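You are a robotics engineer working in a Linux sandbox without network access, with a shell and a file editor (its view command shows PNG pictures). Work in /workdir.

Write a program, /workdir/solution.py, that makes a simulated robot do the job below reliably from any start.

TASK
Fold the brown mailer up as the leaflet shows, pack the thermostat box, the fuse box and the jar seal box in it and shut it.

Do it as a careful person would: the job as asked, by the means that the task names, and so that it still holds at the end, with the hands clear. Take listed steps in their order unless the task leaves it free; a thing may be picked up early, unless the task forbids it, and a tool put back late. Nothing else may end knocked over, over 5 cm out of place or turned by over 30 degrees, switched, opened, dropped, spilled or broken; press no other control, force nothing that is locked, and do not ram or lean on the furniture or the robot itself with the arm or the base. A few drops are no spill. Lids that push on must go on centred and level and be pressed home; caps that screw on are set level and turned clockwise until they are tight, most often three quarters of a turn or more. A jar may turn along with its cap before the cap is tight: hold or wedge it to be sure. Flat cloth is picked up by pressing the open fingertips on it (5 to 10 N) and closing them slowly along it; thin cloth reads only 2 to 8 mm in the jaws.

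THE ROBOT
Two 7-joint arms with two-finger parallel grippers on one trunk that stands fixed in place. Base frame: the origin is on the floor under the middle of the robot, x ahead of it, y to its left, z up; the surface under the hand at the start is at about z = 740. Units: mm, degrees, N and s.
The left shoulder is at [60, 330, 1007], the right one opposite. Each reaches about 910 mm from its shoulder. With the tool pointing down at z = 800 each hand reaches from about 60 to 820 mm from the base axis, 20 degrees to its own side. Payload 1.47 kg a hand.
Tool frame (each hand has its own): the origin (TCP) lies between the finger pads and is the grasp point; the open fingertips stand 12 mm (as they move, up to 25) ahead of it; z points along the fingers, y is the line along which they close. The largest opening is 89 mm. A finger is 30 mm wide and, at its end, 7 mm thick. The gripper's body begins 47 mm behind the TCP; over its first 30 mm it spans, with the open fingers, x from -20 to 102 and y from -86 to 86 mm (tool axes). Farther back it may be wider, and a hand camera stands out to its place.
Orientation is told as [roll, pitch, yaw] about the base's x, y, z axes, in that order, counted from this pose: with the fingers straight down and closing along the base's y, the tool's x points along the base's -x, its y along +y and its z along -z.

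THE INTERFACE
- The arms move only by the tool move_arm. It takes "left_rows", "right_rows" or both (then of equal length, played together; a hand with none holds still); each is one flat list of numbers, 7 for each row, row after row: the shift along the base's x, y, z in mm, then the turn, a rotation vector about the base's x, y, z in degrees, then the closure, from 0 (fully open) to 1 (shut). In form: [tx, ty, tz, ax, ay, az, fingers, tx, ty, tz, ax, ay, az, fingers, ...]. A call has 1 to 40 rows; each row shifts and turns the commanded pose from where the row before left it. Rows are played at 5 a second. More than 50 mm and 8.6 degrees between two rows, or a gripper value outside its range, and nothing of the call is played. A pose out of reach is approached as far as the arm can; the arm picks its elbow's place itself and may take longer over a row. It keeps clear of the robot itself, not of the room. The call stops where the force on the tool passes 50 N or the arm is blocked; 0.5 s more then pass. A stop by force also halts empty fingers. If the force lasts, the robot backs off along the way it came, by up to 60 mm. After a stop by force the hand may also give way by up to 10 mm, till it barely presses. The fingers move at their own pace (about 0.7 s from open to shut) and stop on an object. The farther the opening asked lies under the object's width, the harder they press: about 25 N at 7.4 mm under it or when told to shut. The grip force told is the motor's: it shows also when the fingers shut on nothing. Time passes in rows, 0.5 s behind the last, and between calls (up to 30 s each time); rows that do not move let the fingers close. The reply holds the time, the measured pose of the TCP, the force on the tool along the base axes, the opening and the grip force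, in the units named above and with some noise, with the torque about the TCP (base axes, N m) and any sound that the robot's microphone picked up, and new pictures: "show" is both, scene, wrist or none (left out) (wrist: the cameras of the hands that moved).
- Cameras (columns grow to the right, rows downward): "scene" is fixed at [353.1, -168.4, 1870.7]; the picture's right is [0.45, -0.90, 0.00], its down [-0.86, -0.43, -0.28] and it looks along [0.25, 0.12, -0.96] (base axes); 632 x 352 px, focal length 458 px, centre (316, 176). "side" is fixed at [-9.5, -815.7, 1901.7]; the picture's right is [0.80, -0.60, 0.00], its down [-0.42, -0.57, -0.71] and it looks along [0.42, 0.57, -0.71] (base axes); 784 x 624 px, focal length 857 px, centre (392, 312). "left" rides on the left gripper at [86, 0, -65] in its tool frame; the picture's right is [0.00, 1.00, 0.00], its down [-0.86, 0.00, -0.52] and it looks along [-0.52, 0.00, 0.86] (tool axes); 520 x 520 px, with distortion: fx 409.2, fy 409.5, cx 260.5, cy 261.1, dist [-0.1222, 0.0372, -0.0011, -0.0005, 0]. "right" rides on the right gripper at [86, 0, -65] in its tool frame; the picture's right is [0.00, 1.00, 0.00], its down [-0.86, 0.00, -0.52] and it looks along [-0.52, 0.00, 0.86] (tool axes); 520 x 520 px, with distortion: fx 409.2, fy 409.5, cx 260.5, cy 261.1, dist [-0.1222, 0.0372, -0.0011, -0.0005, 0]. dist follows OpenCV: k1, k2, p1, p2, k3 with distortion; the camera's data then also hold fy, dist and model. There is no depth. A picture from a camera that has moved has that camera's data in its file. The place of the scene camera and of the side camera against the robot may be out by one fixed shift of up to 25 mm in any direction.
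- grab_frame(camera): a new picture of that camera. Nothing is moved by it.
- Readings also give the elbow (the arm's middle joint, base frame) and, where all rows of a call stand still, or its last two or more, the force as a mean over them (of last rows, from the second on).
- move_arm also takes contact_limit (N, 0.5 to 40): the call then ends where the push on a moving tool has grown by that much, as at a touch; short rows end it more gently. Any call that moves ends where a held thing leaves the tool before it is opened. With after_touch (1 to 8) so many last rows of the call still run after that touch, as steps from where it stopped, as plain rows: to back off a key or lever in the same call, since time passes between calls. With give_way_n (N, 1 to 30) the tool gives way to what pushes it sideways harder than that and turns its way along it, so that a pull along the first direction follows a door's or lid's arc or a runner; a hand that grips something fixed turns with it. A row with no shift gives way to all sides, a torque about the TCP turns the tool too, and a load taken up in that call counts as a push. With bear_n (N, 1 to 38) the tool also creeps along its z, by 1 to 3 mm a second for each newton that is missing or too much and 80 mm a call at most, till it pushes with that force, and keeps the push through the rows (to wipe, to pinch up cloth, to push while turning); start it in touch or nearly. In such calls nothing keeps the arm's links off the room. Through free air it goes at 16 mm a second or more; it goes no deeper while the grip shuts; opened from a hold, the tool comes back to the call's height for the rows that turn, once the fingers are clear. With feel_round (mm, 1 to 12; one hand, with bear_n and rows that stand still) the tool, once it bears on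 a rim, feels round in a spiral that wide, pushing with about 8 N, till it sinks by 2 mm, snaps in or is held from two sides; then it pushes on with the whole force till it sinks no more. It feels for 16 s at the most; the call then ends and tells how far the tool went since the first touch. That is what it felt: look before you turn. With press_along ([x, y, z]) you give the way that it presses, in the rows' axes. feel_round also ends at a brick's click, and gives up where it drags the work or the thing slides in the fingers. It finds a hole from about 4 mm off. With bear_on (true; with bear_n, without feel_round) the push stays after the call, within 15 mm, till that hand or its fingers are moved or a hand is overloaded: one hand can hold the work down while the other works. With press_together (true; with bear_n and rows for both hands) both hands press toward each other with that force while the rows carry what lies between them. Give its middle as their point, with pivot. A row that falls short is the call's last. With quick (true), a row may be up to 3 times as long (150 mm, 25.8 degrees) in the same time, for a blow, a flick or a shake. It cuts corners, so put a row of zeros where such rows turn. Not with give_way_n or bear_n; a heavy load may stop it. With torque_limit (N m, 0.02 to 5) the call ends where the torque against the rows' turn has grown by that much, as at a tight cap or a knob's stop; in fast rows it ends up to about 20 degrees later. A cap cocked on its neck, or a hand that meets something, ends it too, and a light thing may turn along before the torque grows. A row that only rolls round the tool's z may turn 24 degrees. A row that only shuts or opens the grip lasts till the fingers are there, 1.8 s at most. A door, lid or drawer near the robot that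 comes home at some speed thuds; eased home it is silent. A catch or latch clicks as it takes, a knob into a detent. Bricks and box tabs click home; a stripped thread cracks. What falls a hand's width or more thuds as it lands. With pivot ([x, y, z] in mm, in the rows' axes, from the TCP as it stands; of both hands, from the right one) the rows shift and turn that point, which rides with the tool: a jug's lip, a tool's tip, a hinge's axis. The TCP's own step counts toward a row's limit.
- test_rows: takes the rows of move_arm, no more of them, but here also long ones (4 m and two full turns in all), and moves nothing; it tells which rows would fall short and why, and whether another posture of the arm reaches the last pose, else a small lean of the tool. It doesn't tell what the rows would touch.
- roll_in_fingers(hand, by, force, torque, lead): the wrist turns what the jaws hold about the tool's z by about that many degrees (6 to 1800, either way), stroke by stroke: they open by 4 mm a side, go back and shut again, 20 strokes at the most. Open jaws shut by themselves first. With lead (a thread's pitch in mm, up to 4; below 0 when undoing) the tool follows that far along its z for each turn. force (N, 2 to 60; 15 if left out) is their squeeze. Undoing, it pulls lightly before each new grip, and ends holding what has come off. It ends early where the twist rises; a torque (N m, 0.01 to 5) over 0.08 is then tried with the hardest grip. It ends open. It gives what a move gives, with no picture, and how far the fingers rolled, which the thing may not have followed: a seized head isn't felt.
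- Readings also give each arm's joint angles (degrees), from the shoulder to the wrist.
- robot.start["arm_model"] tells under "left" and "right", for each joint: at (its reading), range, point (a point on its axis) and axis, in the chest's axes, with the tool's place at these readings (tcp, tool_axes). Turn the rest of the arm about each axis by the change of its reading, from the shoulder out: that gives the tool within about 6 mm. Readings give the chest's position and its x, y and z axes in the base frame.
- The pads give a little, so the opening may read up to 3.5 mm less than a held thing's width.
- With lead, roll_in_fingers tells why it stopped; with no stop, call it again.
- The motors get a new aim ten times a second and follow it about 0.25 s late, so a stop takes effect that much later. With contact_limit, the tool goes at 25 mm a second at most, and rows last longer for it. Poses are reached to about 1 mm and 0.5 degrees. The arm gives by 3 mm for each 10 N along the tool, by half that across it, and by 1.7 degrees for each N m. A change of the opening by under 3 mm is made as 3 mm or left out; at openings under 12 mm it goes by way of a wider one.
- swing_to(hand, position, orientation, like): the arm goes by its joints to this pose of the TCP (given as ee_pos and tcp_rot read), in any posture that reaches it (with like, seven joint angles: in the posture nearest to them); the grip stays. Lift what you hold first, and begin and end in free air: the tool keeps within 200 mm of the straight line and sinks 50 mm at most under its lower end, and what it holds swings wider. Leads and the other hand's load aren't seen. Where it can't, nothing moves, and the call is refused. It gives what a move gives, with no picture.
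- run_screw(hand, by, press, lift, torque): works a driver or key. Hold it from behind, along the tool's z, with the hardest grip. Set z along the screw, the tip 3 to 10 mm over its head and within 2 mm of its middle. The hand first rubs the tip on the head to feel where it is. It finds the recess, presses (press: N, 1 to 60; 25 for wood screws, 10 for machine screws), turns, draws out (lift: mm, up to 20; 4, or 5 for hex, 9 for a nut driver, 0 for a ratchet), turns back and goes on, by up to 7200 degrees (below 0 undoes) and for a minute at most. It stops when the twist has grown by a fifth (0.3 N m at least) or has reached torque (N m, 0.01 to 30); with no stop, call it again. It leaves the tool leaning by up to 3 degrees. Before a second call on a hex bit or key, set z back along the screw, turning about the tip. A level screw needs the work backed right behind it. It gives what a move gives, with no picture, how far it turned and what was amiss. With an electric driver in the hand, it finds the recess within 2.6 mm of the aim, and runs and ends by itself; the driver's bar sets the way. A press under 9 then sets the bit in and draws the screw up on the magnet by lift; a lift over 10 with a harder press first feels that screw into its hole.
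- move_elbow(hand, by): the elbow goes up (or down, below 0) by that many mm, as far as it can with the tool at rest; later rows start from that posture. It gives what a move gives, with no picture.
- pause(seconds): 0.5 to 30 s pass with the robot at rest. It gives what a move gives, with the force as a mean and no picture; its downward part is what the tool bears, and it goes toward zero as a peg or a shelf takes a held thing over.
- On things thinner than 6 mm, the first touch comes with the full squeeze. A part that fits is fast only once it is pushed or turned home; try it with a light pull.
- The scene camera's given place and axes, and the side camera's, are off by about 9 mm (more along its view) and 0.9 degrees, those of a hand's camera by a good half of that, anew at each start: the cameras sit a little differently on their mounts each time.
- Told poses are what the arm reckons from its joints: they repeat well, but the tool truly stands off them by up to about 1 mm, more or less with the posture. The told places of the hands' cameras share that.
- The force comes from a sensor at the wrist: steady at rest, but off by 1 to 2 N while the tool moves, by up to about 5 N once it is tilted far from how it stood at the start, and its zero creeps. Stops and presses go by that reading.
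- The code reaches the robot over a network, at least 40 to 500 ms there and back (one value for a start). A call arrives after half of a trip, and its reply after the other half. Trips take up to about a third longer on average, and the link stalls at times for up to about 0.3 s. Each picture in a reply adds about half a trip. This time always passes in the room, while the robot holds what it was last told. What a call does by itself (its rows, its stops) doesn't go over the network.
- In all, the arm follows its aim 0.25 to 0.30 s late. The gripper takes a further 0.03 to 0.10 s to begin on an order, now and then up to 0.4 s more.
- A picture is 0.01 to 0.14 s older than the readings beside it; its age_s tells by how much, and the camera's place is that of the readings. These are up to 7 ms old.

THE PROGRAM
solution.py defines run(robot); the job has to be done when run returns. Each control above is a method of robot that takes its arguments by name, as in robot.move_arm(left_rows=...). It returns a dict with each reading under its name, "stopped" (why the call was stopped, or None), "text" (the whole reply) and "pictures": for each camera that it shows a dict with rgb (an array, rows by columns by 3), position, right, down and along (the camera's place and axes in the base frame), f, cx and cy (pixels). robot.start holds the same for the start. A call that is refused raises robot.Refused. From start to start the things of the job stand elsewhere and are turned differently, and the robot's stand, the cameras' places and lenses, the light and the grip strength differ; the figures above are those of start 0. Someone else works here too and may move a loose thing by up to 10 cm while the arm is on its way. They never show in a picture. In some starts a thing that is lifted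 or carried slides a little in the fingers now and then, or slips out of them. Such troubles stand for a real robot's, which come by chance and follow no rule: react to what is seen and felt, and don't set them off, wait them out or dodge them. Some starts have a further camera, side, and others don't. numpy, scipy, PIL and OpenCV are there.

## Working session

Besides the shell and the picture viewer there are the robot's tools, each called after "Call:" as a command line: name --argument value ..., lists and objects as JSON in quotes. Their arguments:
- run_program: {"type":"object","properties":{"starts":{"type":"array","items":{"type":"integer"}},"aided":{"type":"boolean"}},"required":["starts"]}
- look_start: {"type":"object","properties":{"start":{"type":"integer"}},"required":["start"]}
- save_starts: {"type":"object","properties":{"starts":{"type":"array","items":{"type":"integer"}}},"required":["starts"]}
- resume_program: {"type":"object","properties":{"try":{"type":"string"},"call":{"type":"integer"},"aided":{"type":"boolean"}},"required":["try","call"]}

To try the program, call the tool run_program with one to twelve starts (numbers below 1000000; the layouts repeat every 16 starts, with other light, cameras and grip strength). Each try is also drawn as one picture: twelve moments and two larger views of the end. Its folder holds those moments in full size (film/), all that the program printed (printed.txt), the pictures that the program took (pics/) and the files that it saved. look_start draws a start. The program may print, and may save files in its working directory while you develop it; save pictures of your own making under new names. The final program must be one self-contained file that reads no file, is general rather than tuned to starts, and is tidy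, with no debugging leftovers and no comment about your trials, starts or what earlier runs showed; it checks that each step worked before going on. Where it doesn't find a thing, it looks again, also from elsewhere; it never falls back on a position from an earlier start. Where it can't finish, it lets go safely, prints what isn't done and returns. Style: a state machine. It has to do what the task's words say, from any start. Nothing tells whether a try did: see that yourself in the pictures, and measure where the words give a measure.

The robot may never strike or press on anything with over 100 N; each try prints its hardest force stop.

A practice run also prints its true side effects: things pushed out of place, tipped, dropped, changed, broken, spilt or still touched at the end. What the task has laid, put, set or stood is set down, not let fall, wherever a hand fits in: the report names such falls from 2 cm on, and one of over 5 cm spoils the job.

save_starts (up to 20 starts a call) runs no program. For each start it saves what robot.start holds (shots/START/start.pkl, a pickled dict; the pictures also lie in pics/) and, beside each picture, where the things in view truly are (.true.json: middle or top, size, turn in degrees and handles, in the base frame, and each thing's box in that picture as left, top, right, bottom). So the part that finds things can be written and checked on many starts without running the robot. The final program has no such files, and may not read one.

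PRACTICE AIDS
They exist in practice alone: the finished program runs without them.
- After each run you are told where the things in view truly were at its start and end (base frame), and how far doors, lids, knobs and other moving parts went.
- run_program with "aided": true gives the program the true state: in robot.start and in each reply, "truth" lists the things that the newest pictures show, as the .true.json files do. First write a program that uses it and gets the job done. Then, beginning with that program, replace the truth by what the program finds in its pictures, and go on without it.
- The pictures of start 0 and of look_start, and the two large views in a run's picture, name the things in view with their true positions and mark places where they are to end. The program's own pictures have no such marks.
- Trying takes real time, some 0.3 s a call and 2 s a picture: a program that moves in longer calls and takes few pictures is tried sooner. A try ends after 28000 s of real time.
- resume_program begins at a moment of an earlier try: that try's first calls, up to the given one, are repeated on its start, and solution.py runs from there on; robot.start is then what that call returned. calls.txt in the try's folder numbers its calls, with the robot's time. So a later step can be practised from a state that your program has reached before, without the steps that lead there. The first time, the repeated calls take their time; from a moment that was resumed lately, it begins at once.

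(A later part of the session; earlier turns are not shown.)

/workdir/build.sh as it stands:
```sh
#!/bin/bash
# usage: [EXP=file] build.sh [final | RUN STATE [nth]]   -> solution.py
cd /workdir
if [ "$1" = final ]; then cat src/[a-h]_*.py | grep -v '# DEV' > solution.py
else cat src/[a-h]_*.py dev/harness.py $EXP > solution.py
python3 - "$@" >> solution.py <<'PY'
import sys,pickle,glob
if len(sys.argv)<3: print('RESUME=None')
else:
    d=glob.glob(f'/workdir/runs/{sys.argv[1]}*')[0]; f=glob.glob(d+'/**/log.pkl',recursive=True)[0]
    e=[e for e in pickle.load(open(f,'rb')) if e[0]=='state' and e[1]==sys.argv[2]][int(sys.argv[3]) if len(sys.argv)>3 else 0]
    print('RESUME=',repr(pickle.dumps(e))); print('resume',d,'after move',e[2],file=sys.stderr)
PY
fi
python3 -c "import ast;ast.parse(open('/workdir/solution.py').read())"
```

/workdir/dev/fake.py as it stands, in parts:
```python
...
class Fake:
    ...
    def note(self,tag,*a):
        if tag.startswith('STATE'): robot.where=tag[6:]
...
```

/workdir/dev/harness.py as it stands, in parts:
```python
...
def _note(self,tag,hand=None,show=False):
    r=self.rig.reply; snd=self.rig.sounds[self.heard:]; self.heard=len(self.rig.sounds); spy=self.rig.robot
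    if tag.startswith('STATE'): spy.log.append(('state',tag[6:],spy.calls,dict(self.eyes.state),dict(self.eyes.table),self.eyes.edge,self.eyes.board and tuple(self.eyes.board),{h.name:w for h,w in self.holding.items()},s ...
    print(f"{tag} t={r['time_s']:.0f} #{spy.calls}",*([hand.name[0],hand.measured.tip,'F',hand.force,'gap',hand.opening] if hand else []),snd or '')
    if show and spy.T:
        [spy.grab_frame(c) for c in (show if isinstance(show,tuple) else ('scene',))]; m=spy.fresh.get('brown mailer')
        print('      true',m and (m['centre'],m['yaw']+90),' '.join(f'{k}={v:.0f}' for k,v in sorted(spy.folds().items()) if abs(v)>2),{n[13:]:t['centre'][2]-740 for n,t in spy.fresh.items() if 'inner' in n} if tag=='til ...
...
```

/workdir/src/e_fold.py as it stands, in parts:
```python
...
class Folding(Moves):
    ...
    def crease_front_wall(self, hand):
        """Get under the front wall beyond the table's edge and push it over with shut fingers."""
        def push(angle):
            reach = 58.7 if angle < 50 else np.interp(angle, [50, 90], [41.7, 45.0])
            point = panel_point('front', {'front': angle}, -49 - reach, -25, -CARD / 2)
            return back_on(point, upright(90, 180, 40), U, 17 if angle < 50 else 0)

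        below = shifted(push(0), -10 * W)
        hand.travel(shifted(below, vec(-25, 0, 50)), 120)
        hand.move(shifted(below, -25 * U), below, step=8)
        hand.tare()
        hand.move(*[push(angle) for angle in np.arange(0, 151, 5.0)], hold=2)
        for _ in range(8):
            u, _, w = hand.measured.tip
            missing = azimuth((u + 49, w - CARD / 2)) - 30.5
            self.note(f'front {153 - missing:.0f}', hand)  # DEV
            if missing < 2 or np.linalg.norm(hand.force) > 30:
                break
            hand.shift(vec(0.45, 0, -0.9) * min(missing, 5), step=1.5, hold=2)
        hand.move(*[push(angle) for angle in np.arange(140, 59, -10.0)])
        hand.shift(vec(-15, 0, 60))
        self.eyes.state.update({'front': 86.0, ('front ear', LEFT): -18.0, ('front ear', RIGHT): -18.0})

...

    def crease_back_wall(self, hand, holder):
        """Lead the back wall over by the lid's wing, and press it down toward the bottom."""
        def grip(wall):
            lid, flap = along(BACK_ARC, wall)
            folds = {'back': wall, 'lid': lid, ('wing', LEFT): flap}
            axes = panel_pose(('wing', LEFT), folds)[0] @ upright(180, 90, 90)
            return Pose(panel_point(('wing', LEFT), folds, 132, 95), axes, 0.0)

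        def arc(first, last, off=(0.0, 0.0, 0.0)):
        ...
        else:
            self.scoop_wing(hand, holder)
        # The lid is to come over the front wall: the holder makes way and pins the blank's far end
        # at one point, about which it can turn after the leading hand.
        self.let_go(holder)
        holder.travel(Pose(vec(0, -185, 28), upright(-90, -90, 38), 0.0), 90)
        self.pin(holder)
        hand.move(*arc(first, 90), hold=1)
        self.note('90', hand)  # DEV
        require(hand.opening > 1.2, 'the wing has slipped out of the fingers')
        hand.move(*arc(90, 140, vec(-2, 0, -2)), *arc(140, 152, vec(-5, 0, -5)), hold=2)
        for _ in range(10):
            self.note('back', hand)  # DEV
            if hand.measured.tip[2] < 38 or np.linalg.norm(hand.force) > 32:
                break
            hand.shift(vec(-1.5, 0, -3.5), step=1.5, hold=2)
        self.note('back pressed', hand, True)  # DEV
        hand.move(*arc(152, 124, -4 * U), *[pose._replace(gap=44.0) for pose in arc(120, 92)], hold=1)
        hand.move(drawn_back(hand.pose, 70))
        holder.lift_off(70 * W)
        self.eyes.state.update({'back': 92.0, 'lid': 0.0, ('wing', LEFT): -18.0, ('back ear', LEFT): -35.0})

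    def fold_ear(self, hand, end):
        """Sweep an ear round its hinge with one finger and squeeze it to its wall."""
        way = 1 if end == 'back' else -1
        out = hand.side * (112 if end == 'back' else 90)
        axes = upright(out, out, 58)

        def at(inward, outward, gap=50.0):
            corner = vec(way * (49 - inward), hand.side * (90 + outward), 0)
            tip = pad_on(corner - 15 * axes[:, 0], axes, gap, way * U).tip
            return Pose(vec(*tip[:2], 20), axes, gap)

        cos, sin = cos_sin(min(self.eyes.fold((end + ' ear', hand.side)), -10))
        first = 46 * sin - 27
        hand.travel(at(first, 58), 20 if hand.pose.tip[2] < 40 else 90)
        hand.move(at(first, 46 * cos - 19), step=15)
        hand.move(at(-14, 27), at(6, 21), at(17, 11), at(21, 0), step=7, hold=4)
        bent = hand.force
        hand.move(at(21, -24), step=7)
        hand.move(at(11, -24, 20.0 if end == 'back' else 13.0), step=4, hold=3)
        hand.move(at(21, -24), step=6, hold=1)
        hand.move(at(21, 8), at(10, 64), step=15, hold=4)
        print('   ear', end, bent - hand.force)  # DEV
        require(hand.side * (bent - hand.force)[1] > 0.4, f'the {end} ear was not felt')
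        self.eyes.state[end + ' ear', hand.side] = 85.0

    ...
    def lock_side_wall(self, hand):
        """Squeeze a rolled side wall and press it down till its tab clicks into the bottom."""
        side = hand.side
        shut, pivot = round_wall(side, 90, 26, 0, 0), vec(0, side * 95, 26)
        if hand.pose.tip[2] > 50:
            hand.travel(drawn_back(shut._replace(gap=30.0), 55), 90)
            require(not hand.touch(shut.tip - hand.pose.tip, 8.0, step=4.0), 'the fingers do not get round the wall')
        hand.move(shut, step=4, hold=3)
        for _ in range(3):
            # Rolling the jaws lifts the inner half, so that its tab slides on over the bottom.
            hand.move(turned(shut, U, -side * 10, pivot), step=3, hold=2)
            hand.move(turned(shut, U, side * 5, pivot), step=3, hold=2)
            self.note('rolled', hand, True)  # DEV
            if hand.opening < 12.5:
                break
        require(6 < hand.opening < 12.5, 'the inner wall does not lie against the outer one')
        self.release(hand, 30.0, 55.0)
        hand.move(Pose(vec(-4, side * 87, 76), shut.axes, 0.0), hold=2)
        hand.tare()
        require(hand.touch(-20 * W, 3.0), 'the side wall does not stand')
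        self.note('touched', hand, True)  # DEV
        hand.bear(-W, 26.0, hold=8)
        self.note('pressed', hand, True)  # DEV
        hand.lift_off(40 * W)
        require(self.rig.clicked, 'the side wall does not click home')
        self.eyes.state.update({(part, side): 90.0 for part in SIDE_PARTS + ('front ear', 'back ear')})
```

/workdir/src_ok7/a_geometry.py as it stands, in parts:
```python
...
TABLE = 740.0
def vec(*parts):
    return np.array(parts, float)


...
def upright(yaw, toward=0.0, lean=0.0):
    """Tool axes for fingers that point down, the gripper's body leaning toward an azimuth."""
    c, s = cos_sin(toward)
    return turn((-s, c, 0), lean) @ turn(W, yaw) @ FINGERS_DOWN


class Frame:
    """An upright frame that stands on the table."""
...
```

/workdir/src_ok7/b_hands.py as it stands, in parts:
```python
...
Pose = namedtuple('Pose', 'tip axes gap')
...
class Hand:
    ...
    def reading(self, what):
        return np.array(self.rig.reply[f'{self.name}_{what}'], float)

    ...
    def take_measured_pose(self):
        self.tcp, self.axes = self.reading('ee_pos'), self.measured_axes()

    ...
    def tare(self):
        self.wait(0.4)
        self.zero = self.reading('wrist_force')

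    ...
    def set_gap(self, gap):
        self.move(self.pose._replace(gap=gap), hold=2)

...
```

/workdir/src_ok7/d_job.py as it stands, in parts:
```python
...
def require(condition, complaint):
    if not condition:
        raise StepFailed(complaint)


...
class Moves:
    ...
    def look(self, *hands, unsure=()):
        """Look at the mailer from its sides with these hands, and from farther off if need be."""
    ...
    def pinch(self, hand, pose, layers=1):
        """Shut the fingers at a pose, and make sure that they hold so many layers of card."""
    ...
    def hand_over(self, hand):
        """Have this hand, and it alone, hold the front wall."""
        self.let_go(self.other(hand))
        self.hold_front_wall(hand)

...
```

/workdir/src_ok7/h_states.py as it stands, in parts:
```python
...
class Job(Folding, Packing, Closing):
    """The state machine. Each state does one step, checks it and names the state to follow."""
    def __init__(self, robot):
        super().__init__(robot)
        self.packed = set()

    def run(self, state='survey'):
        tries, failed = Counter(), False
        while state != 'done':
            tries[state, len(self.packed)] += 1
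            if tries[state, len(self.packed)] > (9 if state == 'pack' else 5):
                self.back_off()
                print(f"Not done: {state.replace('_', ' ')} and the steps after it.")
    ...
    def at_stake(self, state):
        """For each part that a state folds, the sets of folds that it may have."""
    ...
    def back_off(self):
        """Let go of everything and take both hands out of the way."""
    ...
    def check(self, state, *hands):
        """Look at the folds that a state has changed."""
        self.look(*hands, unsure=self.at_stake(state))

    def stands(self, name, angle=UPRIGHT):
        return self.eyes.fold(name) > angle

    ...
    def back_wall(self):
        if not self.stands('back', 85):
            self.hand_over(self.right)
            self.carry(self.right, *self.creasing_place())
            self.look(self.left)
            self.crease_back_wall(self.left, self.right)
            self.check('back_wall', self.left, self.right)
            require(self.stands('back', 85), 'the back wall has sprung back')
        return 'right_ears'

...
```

```bash
cd /workdir && python3 - <<'E'
import re
p='src/e_fold.py'; s=open(p).read()
s=s.replace("""        self.note('90', hand)  # DEV
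        require(hand.opening > 1.2, 'the wing has slipped out of the fingers')
""","""        self.note('90', hand)  # DEV
        if hand.opening > 4.2:
            # The wing has worked the fingers apart.
            hand.set_gap(14.0)
            self.pinch(hand, grip(90))
        require(hand.opening > 1.2, 'the wing has slipped out of the fingers')
""")
s=s.replace("Pose(vec(-4, side * 87, 76)","Pose(vec(-4, side * 88.5, 76)")
open(p,'w').write(s)
p='src/h_states.py'; s=open(p).read()
s=s.replace("""        self.packed = set()

    def run(self, state='survey'):
        tries, failed = Counter(), False
        while state != 'done':
            tries[state, len(self.packed)] += 1
            if tries[state, len(self.packed)] > (9 if state == 'pack' else 5):""","""        self.packed = set()
        self.tries = Counter()

    def run(self, state='survey'):
        failed = False
        while state != 'done':
            self.tries[state, len(self.packed)] += 1
            if self.tries[state, len(self.packed)] > (9 if state == 'pack' else 5):""")
s=s.replace("""        if not self.stands('back', 85):
            self.hand_over(self.right)""","""        \"\"\"The side walls lock only over level ears, so the back wall has to stay well upright.\"\"\"
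        enough = 89 if self.tries['back_wall', 0] < 3 else 84
        if not self.stands('back', enough):
            self.hand_over(self.right)""")
s=s.replace("require(self.stands('back', 85), 'the back","require(self.stands('back', enough), 'the back")
open(p,'w').write(s)
p='dev/harness.py'; s=open(p).read()
s=s.replace("'gap',hand.opening] if hand","'gap',hand.opening,'g',round(float(hand.reading('grasp_force')))] if hand")
open(p,'w').write(s)
E
cat > dev/exp.py <<'E'

VERBOSE=True
Job.slide_to_boxes=lambda s:'done'
E
EXP=dev/exp.py ./build.sh 105_start216 back_wall
```

```text
resume /workdir/runs/105_start216 after move 65
```

Call:
resume_program --try "105_start216" --call 65

```text
start 216: the program ran to its end; ended at 487 s after 163 calls; force stops 0; side effects: parcel front is still touched; picture: runs/106_start216/film.png
truly, at the start (base frame, mm): brown mailer middle [583.0, 247.0, 741.0], turned -88.0 degrees; thermostat box middle [773.0, -192.0, 758.0], turned -116.0 degrees; brown mailer inside top [587.0, 248.0, 743.0], turned -88.0 degrees; fuse box middle [701.0, -157.0, 758.0], turned -116.0 degrees; jar seal box middle [629.0, -122.0, 758.0], turned -116.0 degrees; brown mailer front wall middle [505.0, 245.0, 741.0], turned to -0.0 degrees (shut 90.0, open 0.0); brown mailer right front ear middle [510.0, 134.0, 741.0], turned to -0.0 degrees (shut 90.0, open 0.0); brown mailer left front ear middle [503.0, 356.0, 741.0], turned to -0.0 degrees (shut 90.0, open 0.0); brown mailer right outer wall middle [587.0, 125.0, 741.0], turned to -0.0 degrees (shut 90.0, open 0.0); brown mailer left outer wall middle [579.0, 370.0, 741.0], turned to -0.0 degrees (shut 90.0, open 0.0); brown mailer right wall top middle [588.0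, 93.0, 741.0], turned to -0.0 degrees (shut 90.0, open 0.0); brown mailer left wall top middle [578.0, 402.0, 741.0], turned to -0.0 degrees (shut 90.0, open 0.0); brown mailer back wall middle [661.0, 250.0, 741.0], turned to -0.0 degrees (shut 90.0, open 0.0); brown mailer right inner wall middle [589.0, 61.0, 741.0], turned to 0.0 degrees (shut 90.0, open 0.0); brown mailer left inner wall middle [577.0, 434.0, 741.0], turned to -0.0 degrees (shut 90.0, open 0.0); brown mailer right back ear middle [663.0, 139.0, 741.0], turned to 0.0 degrees (shut 90.0, open 0.0)
truly, at the end (base frame, mm): brown mailer middle [555.0, 205.0, 742.0], turned -75.0 degrees; thermostat box middle [773.0, -192.0, 758.0], turned -116.0 degrees; brown mailer inside top [559.0, 206.0, 744.0], turned -75.0 degrees; fuse box middle [701.0, -157.0, 758.0], turned -116.0 degrees; jar seal box middle [626.0, -124.0, 758.0], turned -122.0 degrees; brown mailer front wall middle [508.0, 191.0, 771.0], turned to 88.9 degrees (shut 90.0, open 0.0); brown mailer left front ear middle [504.0, 284.0, 771.0], turned to 89.4 degrees (shut 90.0, open 0.0); brown mailer left wall top middle [532.0, 291.0, 801.0], turned to 94.1 degrees (shut 90.0, open 0.0); brown mailer left inner wall middle [533.0, 288.0, 772.0], turned to 85.1 degrees (shut 90.0, open 0.0); brown mailer left outer wall middle [531.0, 295.0, 772.0], turned to 89.5 degrees (shut 90.0, open 0.0); brown mailer left back ear middle [559.0, 299.0, 771.0], turned to 89.4 degrees (shut 90.0, open 0.0); brown mailer back wall middle [603.0, 218.0, 772.0], turned to 89.3 degrees (shut 90.0, open 0.0); brown mailer lid middle [603.0, 217.0, 848.0], turned to 1.0 degrees (shut 90.0, open 0.0); brown mailer right front ear middle [552.0, 110.0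, 769.0], turned to 89.4 degrees (shut 90.0, open 0.0); brown mailer left lid wing middle [583.0, 317.0, 849.0], turned to -18.4 degrees (shut 90.0, open 0.0); brown mailer right inner wall middle [578.0, 121.0, 771.0], turned to 85.0 degrees (shut 90.0, open 0.0)
truly, parts that move: brown mailer front wall turns from 90 (shut) to 0 (open) degrees: -0 at the start, -0 to 148.2 on the way, 88.9 at the end; brown mailer right front ear turns from 90 (shut) to 0 (open) degrees: -0 at the start, -31.7 to 160.1 on the way, 89.4 at the end; brown mailer left front ear turns from 90 (shut) to 0 (open) degrees: -0 at the start, -31.7 to 156.6 on the way, 89.4 at the end; brown mailer right outer wall turns from 90 (shut) to 0 (open) degrees: -0 at the start, -5.6 to 90.4 on the way, 89.5 at the end; brown mailer left outer wall turns from 90 (shut) to 0 (open) degrees: -0 at the start, -0 to 90.4 on the way, 89.5 at the end; brown mailer right wall top turns from 90 (shut) to 0 (open) degrees: -0 at the start, -0.1 to 98.7 on the way, 94.3 at the end; brown mailer left wall top turns from 90 (shut) to 0 (open) degrees: -0 at the start, -0.1 to 98.3 on the way, 94.1 at the end; brown mailer back wall turns from 90 (shut) to 0 (open) degrees: -0 at the start, -0 to 95.4 on the way, 89.3 at the end
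F [-2.3 -0.5 22.9] gap 3.1 g 26 
    SWING left t=219 [  -9.1   14.5  -54.5  112.4   57.6  109.2 -138.8] -> [ -12.    13.9  -51.2  112.2   57.   108.6 -138.5] [ 0.1 -0.1 -0.4] None
    see p3 slr [559.8 214.2  21.9] err  0.86 B=95 wL=-19
STATE right_ears t=224 #106 
    see p6 sl [559.9 213.6  22. ] err  0.91 
pinch t=239 #112 l [-53.9  29.6  30.5] F [-0.4 -0.6  0.8] gap 2.9 g 24 
    see p8 sr [558.8 206.7   2.9] err  0.92 eRB=-41
   ear back [ 0.7 -2.9 -0.3]
   ear front [-0.7 -1.3 -0.1]
    see p10 sr [558.3 206.8   3. ] err  0.95 eRB=85
STATE left_ears t=280 #134 
    see p12 sr [558.  205.9   3.4] err  0.96 
pinch t=297 #143 r [-49.6 -30.2  30.7] F [0.2 0.4 0.8] gap 2.9 g 25 
    see p14 sl [555.5 204.6  15.4] err  0.93 eLB=-39
   ear back [ 1.   1.7 -0.4]
   ear front [-0.9  1.3  0.1]
    see p16 sl [555.1 204.5  15.3] err  0.95 eLB=85
STATE left_side t=342 #165 
    see p18 sl [555.1 204.5  15.3] err  0.96 
nudge t=350 #170 l [ 41.3  55.8 110.8] F [2.3 0.4 2.6] gap 0.0 g 23 
nudged t=353 #172 l [ 98.6 159.3 110.6] F [ 0.3 -0.9  0.2] gap 0.0 g 23 
tilted t=362 #174 l [ -1.1 240.2  40.1] F [ 0.  -0.7  0.6] gap 0.0 g 23 
level t=368 #176 r [-49.8 -29.9  31.2] F [ 0.7 -0.1  0.9] gap 3.1 g 25 
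rolled t=384 #181 l [-1.9 88.6 32.2] F [-2.6  0.9  8.6] gap 10.8 g 29 
touched t=392 #186 l [-3.9 89.1 69.4] F [-0.1  0.   1. ] gap 0.0 g 20 ['heard: click']
pressed t=394 #187 l [-3.3 87.6 67.4] F [-5.8  1.2 27.1] gap 0.0 g 22 
    SWING left t=402 [ -1.4 -34.9  -7.6 148.  -13.1  37.4  15. ] -> [ -1.4 -35.1  -7.7 148.2 -13.   37.3  15.1] [0.  0.1 0. ] None
    SWING left t=411 [ -13.9   21.3  -49.5  104.2   59.4  114.3 -140. ] -> [ -16.3   20.5  -46.6  104.3   58.8  113.5 -139.5] [-0.1  0.2  0.1] None
    see p20 sl [555.3 204.1  15.2] err  0.96 LO=88 LT=94 LI=85
STATE right_side t=413 #196 
    see p22 sl [555.  203.7  15.4] err  0.94 
pinch t=432 #205 l [-49.5  30.3  30.6] F [ 0.4  0.1 -0.3] gap 2.9 g 25 
    see p24 sr [557.3 205.6  15.8] err  0.92 
tilted t=448 #211 r [  -1.4 -239.4   39.6] F [-1.   1.2  0.5] gap 0.0 g 20 
level t=452 #213 l [-51.4  28.8  31.8] F [ 0.9  0.5 -0.1] gap 3.1 g 25 
rolled t=468 #218 r [ -2.  -90.   33.4] F [-0.4  1.1  5.7] gap 10.8 g 28 
touched t=478 #223 r [ -4.5 -88.4  69.3] F [0.2 0.1 1. ] gap 0.0 g 20 ['heard: click']
pressed t=481 #224 r [ -2.6 -86.8  67.6] F [-11.   -2.   25.8] gap 0.0 g 22 
    see p26 sr [557.4 205.5  15.5] err  0.97 RO=87 RT=94 RI=85
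STATE slide_to_boxes t=487 #228 
The mailer is folded, packed and shut.
```

```bash
cd /workdir && head -24 runs/106_start216/full.txt | cut -c1-130
```

```text
STATE back_wall t=136 #65 
    see p1 sl [561.7 209.8  20. ] err  0.93 
tilted t=151 #72 l [132.2 129.8  43.1] F [-0.2 -0.2  0.6] gap 49.9 g 0 
level t=155 #74 r [-49.3 -30.3  31.6] F [-0.9 -1.3 -0.2] gap 3.1 g 25 
pinch t=160 #76 l [131.5  89.2  11.1] F [-1.4 -3.   0.6] gap 2.9 g 25 
pin t=182 #87 r [   1.2 -185.3   12.1] F [ 1.4  0.4 21.7] gap 0.0 g 22 
90 t=188 #88 l [46.3 94.3 85. ] F [-0.4 -0.4 -0.9] gap 3.1 g 25 
back t=192 #89 l [-18.6  88.8  55.9] F [-1.9 -1.5 17.8] gap 2.9 g 25 
back t=194 #90 l [-20.9  88.4  52.5] F [-2.2 -1.6 18.8] gap 2.9 g 24 
back t=196 #91 l [-22.4  88.   49.9] F [-3.  -1.3 21.1] gap 3.1 g 25 
back t=198 #92 l [-24.   87.8  47.7] F [-3.7 -0.5 23.9] gap 3.1 g 25 
back t=199 #93 l [-25.9  87.8  43.9] F [-3.6 -0.1 24. ] gap 3.1 g 25 
back t=201 #94 l [-28.1  88.   38.5] F [-2.2 -1.6 17.7] gap 3.1 g 25 
back t=202 #95 l [-28.7  88.1  36.7] F [-2.3 -0.5 22.9] gap 3.1 g 26 
back pressed t=202 #95 l [-28.7  88.1  36.7] F [-2.3 -0.5 22.9] gap 3.1 g 26 
    SWING left t=219 [  -9.1   14.5  -54.5  112.4   57.6  109.2 -138.8] -> [ -12.    13.9  -51.2  112.2   57.   108.6 -138.5] [ 0.
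    see p3 slr [559.8 214.2  21.9] err  0.86 B=95 wL=-19
STATE right_ears t=224 #106 
    see p6 sl [559.9 213.6  22. ] err  0.91 
pinch t=239 #112 l [-53.9  29.6  30.5] F [-0.4 -0.6  0.8] gap 2.9 g 24 
    see p8 sr [558.8 206.7   2.9] err  0.92 eRB=-41
   ear back [ 0.7 -2.9 -0.3]
   ear front [-0.7 -1.3 -0.1]
    see p10 sr [558.3 206.8   3. ] err  0.95 eRB=85
```

```bash
cd /workdir && python3 - <<'E'
s=open('src/e_fold.py').read()
a=s.index("    def crease_back_wall"); b=s.index("    def fold_ear")
body=s[a:b]
i=body.index("        hand.tare()"); j=body.index("        self.note('90'")
body=body[:i]+body[j:]
import textwrap
open('dev/exp.py','w').write("\nVERBOSE=True\n"+textwrap.dedent(body).replace('def crease_back_wall','def rest')+'''
Job.slide_to_boxes=lambda s:'done'
_run=Job.run
def run2(self,state):
    self.rig.frame=Frame(561.4,209.5,TABLE,20.3); self.holding={}
    for h in (self.left,self.right): h.gap=0.; h.take_measured_pose()
    rest(self,self.left,self.right)
    self.check('back_wall',self.left,self.right)
    _run(self,'back_wall')
Job.run=run2
Job.right_ears=lambda s:'done'
''')
E
EXP=dev/exp.py ./build.sh 105_start216 back_wall
```

```text
resume /workdir/runs/105_start216 after move 65
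```

Call:
resume_program --try "105_start216" --call 88

```text
start 216: the program ran to its end; ended at 192 s after 3 calls; force stops 0; side effects: parcel left dust is still touched; parcel right inner is still touched; picture: runs/107_start216/film.png
truly, at the start (base frame, mm): brown mailer middle [583.0, 247.0, 741.0], turned -88.0 degrees; thermostat box middle [773.0, -192.0, 758.0], turned -116.0 degrees; brown mailer inside top [587.0, 248.0, 743.0], turned -88.0 degrees; fuse box middle [701.0, -157.0, 758.0], turned -116.0 degrees; jar seal box middle [629.0, -122.0, 758.0], turned -116.0 degrees; brown mailer front wall middle [505.0, 245.0, 741.0], turned to -0.0 degrees (shut 90.0, open 0.0); brown mailer right front ear middle [510.0, 134.0, 741.0], turned to -0.0 degrees (shut 90.0, open 0.0); brown mailer left front ear middle [503.0, 356.0, 741.0], turned to -0.0 degrees (shut 90.0, open 0.0); brown mailer right outer wall middle [587.0, 125.0, 741.0], turned to -0.0 degrees (shut 90.0, open 0.0); brown mailer left outer wall middle [579.0, 370.0, 741.0], turned to -0.0 degrees (shut 90.0, open 0.0); brown mailer right wall top middle [588.0, 93.0, 741.0], turned to -0.0 degrees (shut 90.0, open 0.0); brown mailer left wall top middle [578.0, 402.0, 741.0], turned to -0.0 degrees (shut 90.0, open 0.0); brown mailer back wall middle [661.0, 250.0, 741.0], turned to -0.0 degrees (shut 90.0, open 0.0); brown mailer right inner wall middle [589.0, 61.0, 741.0], turned to 0.0 degrees (shut 90.0, open 0.0); brown mailer left inner wall middle [577.0, 434.0, 741.0], turned to -0.0 degrees (shut 90.0, open 0.0); brown mailer right back ear middle [663.0, 139.0, 741.0], turned to 0.0 degrees (shut 90.0, open 0.0)
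truly, at the end (base frame, mm): brown mailer middle [549.0, 210.0, 742.0], turned -65.0 degrees; thermostat box middle [773.0, -192.0, 758.0], turned -116.0 degrees; brown mailer inside top [553.0, 212.0, 744.0], turned -65.0 degrees; fuse box middle [701.0, -157.0, 758.0], turned -116.0 degrees; jar seal box middle [629.0, -122.0, 758.0], turned -116.0 degrees; brown mailer left lid wing middle [569.0, 332.0, 846.0], turned to -10.4 degrees (shut 90.0, open 0.0); brown mailer right inner wall middle [629.0, 42.0, 741.0], turned to 0.1 degrees (shut 90.0, open 0.0); brown mailer left back ear middle [553.0, 335.0, 769.0], turned to 0.0 degrees (shut 90.0, open 0.0); brown mailer right wall top middle [615.0, 70.0, 741.0], turned to -0.1 degrees (shut 90.0, open 0.0); brown mailer right outer wall middle [601.0, 100.0, 742.0], turned to 0.4 degrees (shut 90.0, open 0.0); brown mailer right front ear middle [545.0, 86.0, 768.0], turned to -12.2 degrees (shut 90.0, open 0.0); brown mailer left outer wall middle [497.0, 321.0, 743.0], turned to 0.2 degrees (shut 90.0, open 0.0); brown mailer lid middle [609.0, 238.0, 845.0], turned to 15.4 degrees (shut 90.0, open 0.0); brown mailer right back ear middle [648.0, 133.0, 768.0], turned to 1.4 degrees (shut 90.0, open 0.0); brown mailer left wall top middle [484.0, 351.0, 743.0], turned to -0.0 degrees (shut 90.0, open 0.0); brown mailer back wall middle [601.0, 235.0, 770.0], turned to 73.9 degrees (shut 90.0, open 0.0)
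truly, parts that move: brown mailer front wall turns from 90 (shut) to 0 (open) degrees: -0 at the start, -0 to 94.7 on the way, 82.8 at the end; brown mailer right front ear turns from 90 (shut) to 0 (open) degrees: -0 at the start, -12.2 to -0 on the way, -12.2 at the end; brown mailer left front ear turns from 90 (shut) to 0 (open) degrees: -0 at the start, -12.2 to -0 on the way, -12.2 at the end; brown mailer right outer wall turns from 90 (shut) to 0 (open) degrees: -0 at the start, -0.1 to 6.3 on the way, 0.4 at the end; brown mailer left outer wall turns from 90 (shut) to 0 (open) degrees: -0 at the start, -0 to 0.2 on the way, 0.2 at the end; brown mailer right wall top turns from 90 (shut) to 0 (open) degrees: -0 at the start, -0.1 to 1 on the way, -0.1 at the end; brown mailer left wall top turns from 90 (shut) to 0 (open) degrees: -0 at the start, -0 to -0 on the way, -0 at the end; brown mailer back wall turns from 90 (shut) to 0 (open) degrees: -0 at the start, -0 to 74.1 on the way, 73.9 at the end
90 t=187 #65 l [47.3 95.3 84.8] F [ 0.4 -0.8 -1.6] gap 6.7 g 7 
late pinch t=190 #67 l [47.6 95.5 84.6] F [-0.2  1.1 -1.5] gap 6.7 g 9 
pinch t=192 #68 l [47.5 95.4 84.7] F [-0.1  1.  -1.5] gap 6.7 g 9 
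CRASH Traceback (most recent call last):
  File "solution.py", line 1851, in run
    with contextlib.redirect_stdout(out): job.run(state)
                                          ~~~~~~~^^^^^^^
  File "solution.py", line 1893, in run2
    rest(self,self.left,self.right)
    ~~~~^^^^^^^^^^^^^^^^^^^^^^^^^^^
  File "solution.py", line 1873, in rest
    self.pinch(hand, grip(90))
    ~~~~~~~~~~^^^^^^^^^^^^^^^^
  File "solution.py", line 949, in pinch
    require(got_it(), f'the {hand.name} hand has not got the card')
    ~~~~~~~^^^^^^^^^^^^^^^^^^^^^^^^^^^^^^^^^^^^^^^^^^^^^^^^^^^^^^^^
  File "solution.py", line 892, in require
    raise StepFailed(complaint)
<run_path>.StepFailed: the left hand has not got the card
```

```bash
cd /workdir && python3 - <<'E'
p='src/e_fold.py'; s=open(p).read()
s=s.replace("""        if hand.opening > 4.2:
            # The wing has worked the fingers apart.
            hand.set_gap(14.0)
            self.pinch(hand, grip(90))
""","")
open(p,'w').write(s)
p='src/h_states.py'; s=open(p).read()
s=s.replace("enough = 89 if","enough = 90 if")
open(p,'w').write(s)
s=open('src/e_fold.py').read()
a=s.index("    def crease_back_wall"); b=s.index("    def fold_ear")
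body=s[a:b]
i=body.index("        hand.tare()"); j=body.index("        self.note('90'")
body=body[:i]+body[j:]
import textwrap
open('dev/exp.py','w').write("\n"+textwrap.dedent(body).replace('def crease_back_wall','def rest')+'''
_run=Job.run
def run2(self,state):
    self.rig.frame=Frame(561.4,209.5,TABLE,20.3); self.holding={}
    for h in (self.left,self.right): h.gap=0.; h.take_measured_pose()
    rest(self,self.left,self.right)
    self.check('back_wall',self.left,self.right)
    self.back_off(); self.look(self.left,self.right,unsure=self.at_stake('back_wall'))
    _run(self,'back_wall')
Job.run=run2
''')
E
EXP=dev/exp.py ./build.sh 105_start216 back_wall
```

```text
resume /workdir/runs/105_start216 after move 65
```

Call:
resume_program --try "105_start216" --call 88

```text
start 216: the program ran to its end; ended at 1010 s after 381 calls; force stops 0; side effects: none; picture: runs/108_start216/film.png
truly, at the start (base frame, mm): brown mailer middle [583.0, 247.0, 741.0], turned -88.0 degrees; thermostat box middle [773.0, -192.0, 758.0], turned -116.0 degrees; brown mailer inside top [587.0, 248.0, 743.0], turned -88.0 degrees; fuse box middle [701.0, -157.0, 758.0], turned -116.0 degrees; jar seal box middle [629.0, -122.0, 758.0], turned -116.0 degrees; brown mailer front wall middle [505.0, 245.0, 741.0], turned to -0.0 degrees (shut 90.0, open 0.0); brown mailer right front ear middle [510.0, 134.0, 741.0], turned to -0.0 degrees (shut 90.0, open 0.0); brown mailer left front ear middle [503.0, 356.0, 741.0], turned to -0.0 degrees (shut 90.0, open 0.0); brown mailer right outer wall middle [587.0, 125.0, 741.0], turned to -0.0 degrees (shut 90.0, open 0.0); brown mailer left outer wall middle [579.0, 370.0, 741.0], turned to -0.0 degrees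 (shut 90.0, open 0.0); brown mailer right wall top middle [588.0, 93.0, 741.0], turned to -0.0 degrees (shut 90.0, open 0.0); brown mailer left wall top middle [578.0, 402.0, 741.0], turned to -0.0 degrees (shut 90.0, open 0.0); brown mailer back wall middle [661.0, 250.0, 741.0], turned to -0.0 degrees (shut 90.0, open 0.0); brown mailer right inner wall middle [589.0, 61.0, 741.0], turned to 0.0 degrees (shut 90.0, open 0.0); brown mailer left inner wall middle [577.0, 434.0, 741.0], turned to -0.0 degrees (shut 90.0, open 0.0); brown mailer right back ear middle [663.0, 139.0, 741.0], turned to 0.0 degrees (shut 90.0, open 0.0)
truly, at the end (base frame, mm): brown mailer middle [571.0, 116.0, 741.0], turned -86.0 degrees; thermostat box middle [571.0, 123.0, 751.0], turned -175.0 degrees; jar seal box middle [575.0, 75.0, 751.0], turned -175.0 degrees; brown mailer right wall top middle [577.0, 26.0, 799.0], turned to 92.8 degrees (shut 90.0, open 0.0); brown mailer left wall top middle [565.0, 206.0, 799.0], turned to 92.6 degrees (shut 90.0, open 0.0); brown mailer right outer wall middle [577.0, 23.0, 771.0], turned to 89.5 degrees (shut 90.0, open 0.0); brown mailer right lid wing middle [577.0, 34.0, 776.0], turned to 88.9 degrees (shut 90.0, open 0.0); brown mailer left outer wall middle [564.0, 210.0, 771.0], turned to 89.5 degrees (shut 90.0, open 0.0); brown mailer left lid wing middle [566.0, 199.0, 776.0], turned to 88.9 degrees (shut 90.0, open 0.0); brown mailer right inner wall middle [576.0, 30.0, 771.0], turned to 86.4 degrees (shut 90.0, open 0.0); brown mailer left inner wall middle [565.0, 203.0, 771.0], turned to 86.7 degrees (shut 90.0, open 0.0); brown mailer left front ear middle [536.0, 204.0, 769.0], turned to 89.4 degrees (shut 90.0, open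 0.0); brown mailer right back ear middle [604.0, 28.0, 769.0], turned to 89.4 degrees (shut 90.0, open 0.0); brown mailer lid middle [571.0, 116.0, 797.0], turned to 91.4 degrees (shut 90.0, open 0.0); brown mailer front wall middle [521.0, 113.0, 770.0], turned to 89.1 degrees (shut 90.0, open 0.0); spares order board middle [697.0, -155.0, 745.0], turned -116.0 degrees
truly, parts that move: brown mailer front wall turns from 90 (shut) to 0 (open) degrees: -0 at the start, -0 to 90.5 on the way, 89.1 at the end; brown mailer right front ear turns from 90 (shut) to 0 (open) degrees: -0 at the start, -12.2 to 160.8 on the way, 89.4 at the end; brown mailer left front ear turns from 90 (shut) to 0 (open) degrees: -0 at the start, -12.2 to 156.8 on the way, 89.4 at the end; brown mailer right outer wall turns from 90 (shut) to 0 (open) degrees: -0 at the start, -11.9 to 90.4 on the way, 89.5 at the end; brown mailer left outer wall turns from 90 (shut) to 0 (open) degrees: -0 at the start, -0 to 90.4 on the way, 89.5 at the end; brown mailer right wall top turns from 90 (shut) to 0 (open) degrees: -0 at the start, -0.3 to 98.7 on the way, 92.8 at the end; brown mailer left wall top turns from 90 (shut) to 0 (open) degrees: -0 at the start, -0 to 98.3 on the way, 92.6 at the end; brown mailer back wall turns from 90 (shut) to 0 (open) degrees: -0 at the start, -0 to 99.2 on the way, 91.3 at the end
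The mailer is folded, packed and shut.
```

```bash
cd /workdir; grep -E "back|B=|touched|pressed" runs/108_start216/full.txt | cut -c1-120 | head -40; cat src/f_pack.py
```

```text
back t=192 #66 l [-21.1  88.7  50.9] F [-2.2 -2.6  8.8] gap 4.1 g 5 
back t=193 #67 l [-22.8  88.4  48.8] F [-4.1 -1.7 12.1] gap 3.6 g 5 
back t=195 #68 l [-24.4  88.2  46.7] F [-4.7 -1.8 14.3] gap 4.1 g 5 
back t=197 #69 l [-26.   88.1  44.2] F [-4.5 -1.2 17. ] gap 4.1 g 5 
back t=198 #70 l [-27.7  88.1  42. ] F [-6.  -0.  20.7] gap 4.1 g 5 
back t=200 #71 l [-28.3  88.1  40.3] F [-3.5  2.4 28.6] gap 5.5 g 6 
back t=202 #72 l [-28.2  88.   40.3] F [-5.1  2.1 33.9] gap 5.5 g 6 
back pressed t=202 #72 l [-28.2  88.   40.3] F [-5.1  2.1 33.9] gap 5.5 g 6 
    see p1 slr [551.5 211.6  24.9] err  0.82 B=88 wL=-22
    see p4 slr [551.4 211.7  25. ] err  0.79 B=88 wL=-21
STATE back_wall t=269 #97 
back t=328 #125 l [-15.   84.6  55.1] F [ 6.6 -9.7 13.2] gap 3.1 g 25 
back t=330 #126 l [-16.8  84.4  52.6] F [ 5.8 -9.5 16.3] gap 3.1 g 25 
back t=331 #127 l [-18.3  83.9  49.5] F [  5.8 -10.2  17.4] gap 3.1 g 24 
back t=333 #128 l [-20.4  83.7  45.3] F [  4.9 -11.   15.7] gap 3.1 g 25 
back t=335 #129 l [-22.   83.1  41.7] F [  5.5 -11.2  16.1] gap 3.1 g 26 
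back t=336 #130 l [-22.6  82.9  40.5] F [  6.7 -11.7  19.7] gap 3.6 g 25 
back t=338 #131 l [-23.2  82.7  39.4] F [  6.8 -10.3  25.4] gap 3.6 g 25 
back t=340 #132 l [-24.   82.6  38.1] F [  7.6 -10.8  30.2] gap 4.1 g 25 
back pressed t=340 #132 l [-24.   82.6  38.1] F [  7.6 -10.8  30.2] gap 4.1 g 25 
    see p11 slr [569.7 210.6  28.9] err  0.83 B=97 wL=-21
    see p16 sr [557.6 206.5   3.2] err  0.94 eRB=-45
   ear back [ 1.2 -2.7  0.2]
    see p18 sr [557.1 206.7   3.4] err  0.94 eRB=85
    see p22 sl [554.5 204.4  15.2] err  0.94 eLB=-44
   ear back [ 0.7  1.8 -0.3]
    see p24 sl [554.5 204.5  15.1] err  0.95 eLB=85
touched t=544 #230 l [-3.3 89.3 69.2] F [-0.1  0.3  1.4] gap 0.0 g 23 ['heard: click']
pressed t=547 #231 l [-3.  87.9 67.5] F [-4.7  2.1 26.1] gap 0.0 g 22 
touched t=632 #269 r [ -3.7 -88.7  69.3] F [-0.1 -0.6  0.8] gap 0.0 g 23 ['heard: click']
pressed t=635 #270 r [ -2.3 -87.2  67.5] F [-10.4  -2.3  24.6] gap 0.0 g 22 
lid pressed t=1004 #441 l [-26.1  -0.7  57.1] F [-5.2  3.  18.2] gap 0.0 g 22 


# ---------------------------------------------------------------------------------- packing

Grip = namedtuple('Grip', 'name pose lean width across')


def tips_meet(pose, points):
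    """Whether any of the points lies between the fingertips or under them."""
    x, y, _ = np.abs((points - pose.tip) @ pose.axes).T
    return bool(np.any((x < 18) & (y < pose.gap / 2 + 11)))


def grip_height(lean):
    """How high over a small box's foot the middle of the fingertips takes it."""
    return 5 + 15 * cos_sin(lean)[1]


class Packing(Moves):
    """Bring the small boxes into the tray with the right hand."""

    def foot(self, box):
        return self.rig.frame.from_base(frame_of(box).origin)

    def view_from_above(self, place):
        """The right hand's view of a place, taken from over the mailer's height."""
        toward = azimuth(self.rig.frame.from_base(self.right.shoulder) - place)
        self.right.visit(looking_at(place, upright(toward, toward, 28), 385), 240)
        return self.eyes.view('right')

    def find_boxes(self, names):
        view = self.view_from_above(self.rig.frame.from_base(self.eyes.board.middle))
        return {name: self.eyes.spot(name, view) or self.search_box(name) for name in names}

    def search_box(self, name):
        """Look for a small box with the scene camera, and along the way to the tray."""
        self.park(self.right)
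        scene = self.eyes.view('scene')
        self.eyes.find_board(scene)
        box = self.eyes.spot(name, scene)
        for place in ([self.foot(box)] if box else []) + [vec(0, -240, 0), vec(0, 0, 0)]:
            box = self.eyes.spot(name, self.view_from_above(place))
            if box:
                return box
        raise StepFailed(f'the {name} was not found')

    def in_tray(self, box):
        u, v, _ = self.foot(box)
        return abs(u) < 47 and abs(v) < 85

    def rim(self, model, state):
        return self.rig.frame.from_base(np.vstack(model.placed(state)[0]))

    def grips(self, name, box, across):
        """Grips across a small box or by its ends, the more upright ones first."""
        kind, foot = ITEMS[name], self.foot(box)
        width = kind.width if across else kind.length
        outward = azimuth(foot - self.rig.frame.from_base(self.right.shoulder))
        yaw = outward + wrap(box['heading'] - self.rig.frame.heading + 90 * (not across) - outward, 180)
        for spin, lean in [(0, 12), (0, 18), (180, 10), (0, 25)] + [(0, 32), (0, 38)] * (not across):
            axes = upright(yaw + spin, yaw + spin + 180, lean)
            pose = Pose(foot + grip_height(lean) * W, axes, min(width + 16, FULL_GAP))
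            yield Grip(name, pose, lean, width, across)

    def in_slot(self, name):
        """A small box as it lies once it is packed."""
        x, y, z = self.rig.frame.to_base(vec(3, ITEMS[name].slot, CARD))
        return {'x': x, 'y': y, 'z': z, 'heading': self.rig.frame.heading}

    def choose_grip(self, boxes):
        """A free grip in reach, if there is one: across a box rather than by its ends.

        A box that has fallen into the tray comes first, and then the nearest one.
        """
        hand, mailer = self.right, self.rim(MAILER, self.eyes.state)
        names = sorted(boxes, key=lambda name: (not self.in_tray(boxes[name]),
                                                np.linalg.norm(frame_of(boxes[name]).origin - hand.shoulder)))
        for across, name in itertools.product((True, False), names):
            others = [self.rim(BOXES[other], boxes.get(other) or self.in_slot(other))
                      for other in ITEMS if other != name]
            for grip in self.grips(name, boxes[name], across):
                above = shifted(grip.pose, 60 * W)
                if any(tips_meet(grip.pose, points) for points in others) or meets(grip.pose, mailer):
                    continue
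                spare = 9 * unit(above.tip - self.rig.frame.from_base(hand.shoulder))
                if not meets(above, mailer) and hand.reaches(hand.way_to(shifted(above, spare), 90)
                                                             + [shifted(grip.pose, spare)]):
                    return grip
        return None

    def pick(self, grip, box):
        """Take a small box and lift it clear."""
        hand = self.right
        hand.travel(shifted(grip.pose, 60 * W), 90)
        seen = self.eyes.refine(grip.name, box, self.eyes.view('right'))
        require(seen and np.linalg.norm(self.foot(seen) - self.foot(box)) < 7, f'the {grip.name} has been moved')
        pose = shifted(grip.pose, (self.foot(seen) - self.foot(box)) * (U + V))
        hand.move(shifted(pose, 60 * W), shifted(pose, 22 * W), hold=2)
        require(not hand.touch(-22 * W, 5.0, step=4.0), f'the fingers do not get down beside the {grip.name}')
        hand.move(pose._replace(gap=grip.width - 5), hold=3)
        self.note('gripped', hand)  # DEV
        require(abs(hand.opening - grip.width) < 3.5, f'the {grip.name} is not between the fingers')
        hand.holds = grip.width
        hand.shift((72 if self.in_tray(box) else 32) * W, step=10)

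    def set_down(self, at):
        """Lower what the right hand holds until it rests, there or higher up, and let go."""
        hand = self.right
        hand.tare()
        landed = hand.touch(at.tip - 10 * W - hand.pose.tip, 3.0, step=2.5)
        self.note('down', hand)  # DEV
        require(landed and abs(hand.opening - hand.holds) < 3.5, 'the small box was not set down')
        width, hand.holds = hand.holds, 0
        hand.set_gap(width + 5)
        hand.lift_off(80 * W)

    def bring_nearer(self, grip, boxes):
        """Set the held box down on the board's nearest free place."""
        hand, board = self.right, self.eyes.board
        others = [frame_of(box).origin for name, box in boxes.items() if name != grip.name]
        spots = Frame(*board.middle, board.heading).to_base([(k, 0, 0) for k in np.arange(-90, 91, 10.0)])
        free = [spot for spot in spots if all(np.linalg.norm(spot - other) > 70 for other in others)]
        spot = min(free, key=lambda place: np.linalg.norm(place - hand.shoulder))
        at = hand.pose._replace(tip=self.rig.frame.from_base(spot) + grip_height(grip.lean) * W)
        hand.travel(shifted(at, 32 * W))
        self.set_down(at)

    def put_in(self, name, lean):
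        """Carry the held box low over the table, lift it over the side wall and set it down."""
        hand = self.right
        aside = vec(-30, -255, max(hand.pose.tip[2], 50))
        there = hand.pose._replace(tip=aside)
        hand.move(turned(there, W, wrap(hand.bearing(there) - hand.bearing(hand.pose)), aside), step=30)
        hand.travel(Pose(aside, upright(0, 180, lean), hand.gap))
        require(self.eyes.locate(self.left), 'the mailer is not where it was')
        at = Pose(vec(3, ITEMS[name].slot, CARD + grip_height(lean)), upright(0, 180, lean), hand.gap)
        over = shifted(at, 72 * W)
        beside = over._replace(tip=vec(-10, -140, over.tip[2]))
        hand.move(at._replace(tip=vec(-20, -160, aside[2])), beside, over, step=30, hold=1)
        self.note('over', hand)  # DEV
        self.set_down(at)
        hand.move(*[hand.pose._replace(tip=vec(u, v, 100)) for u, v, _ in (beside.tip, aside)])
```

```bash
cd /workdir && ./build.sh && rm -rf src_ok8 && cp -r src src_ok8
```

```text
(no output)
```

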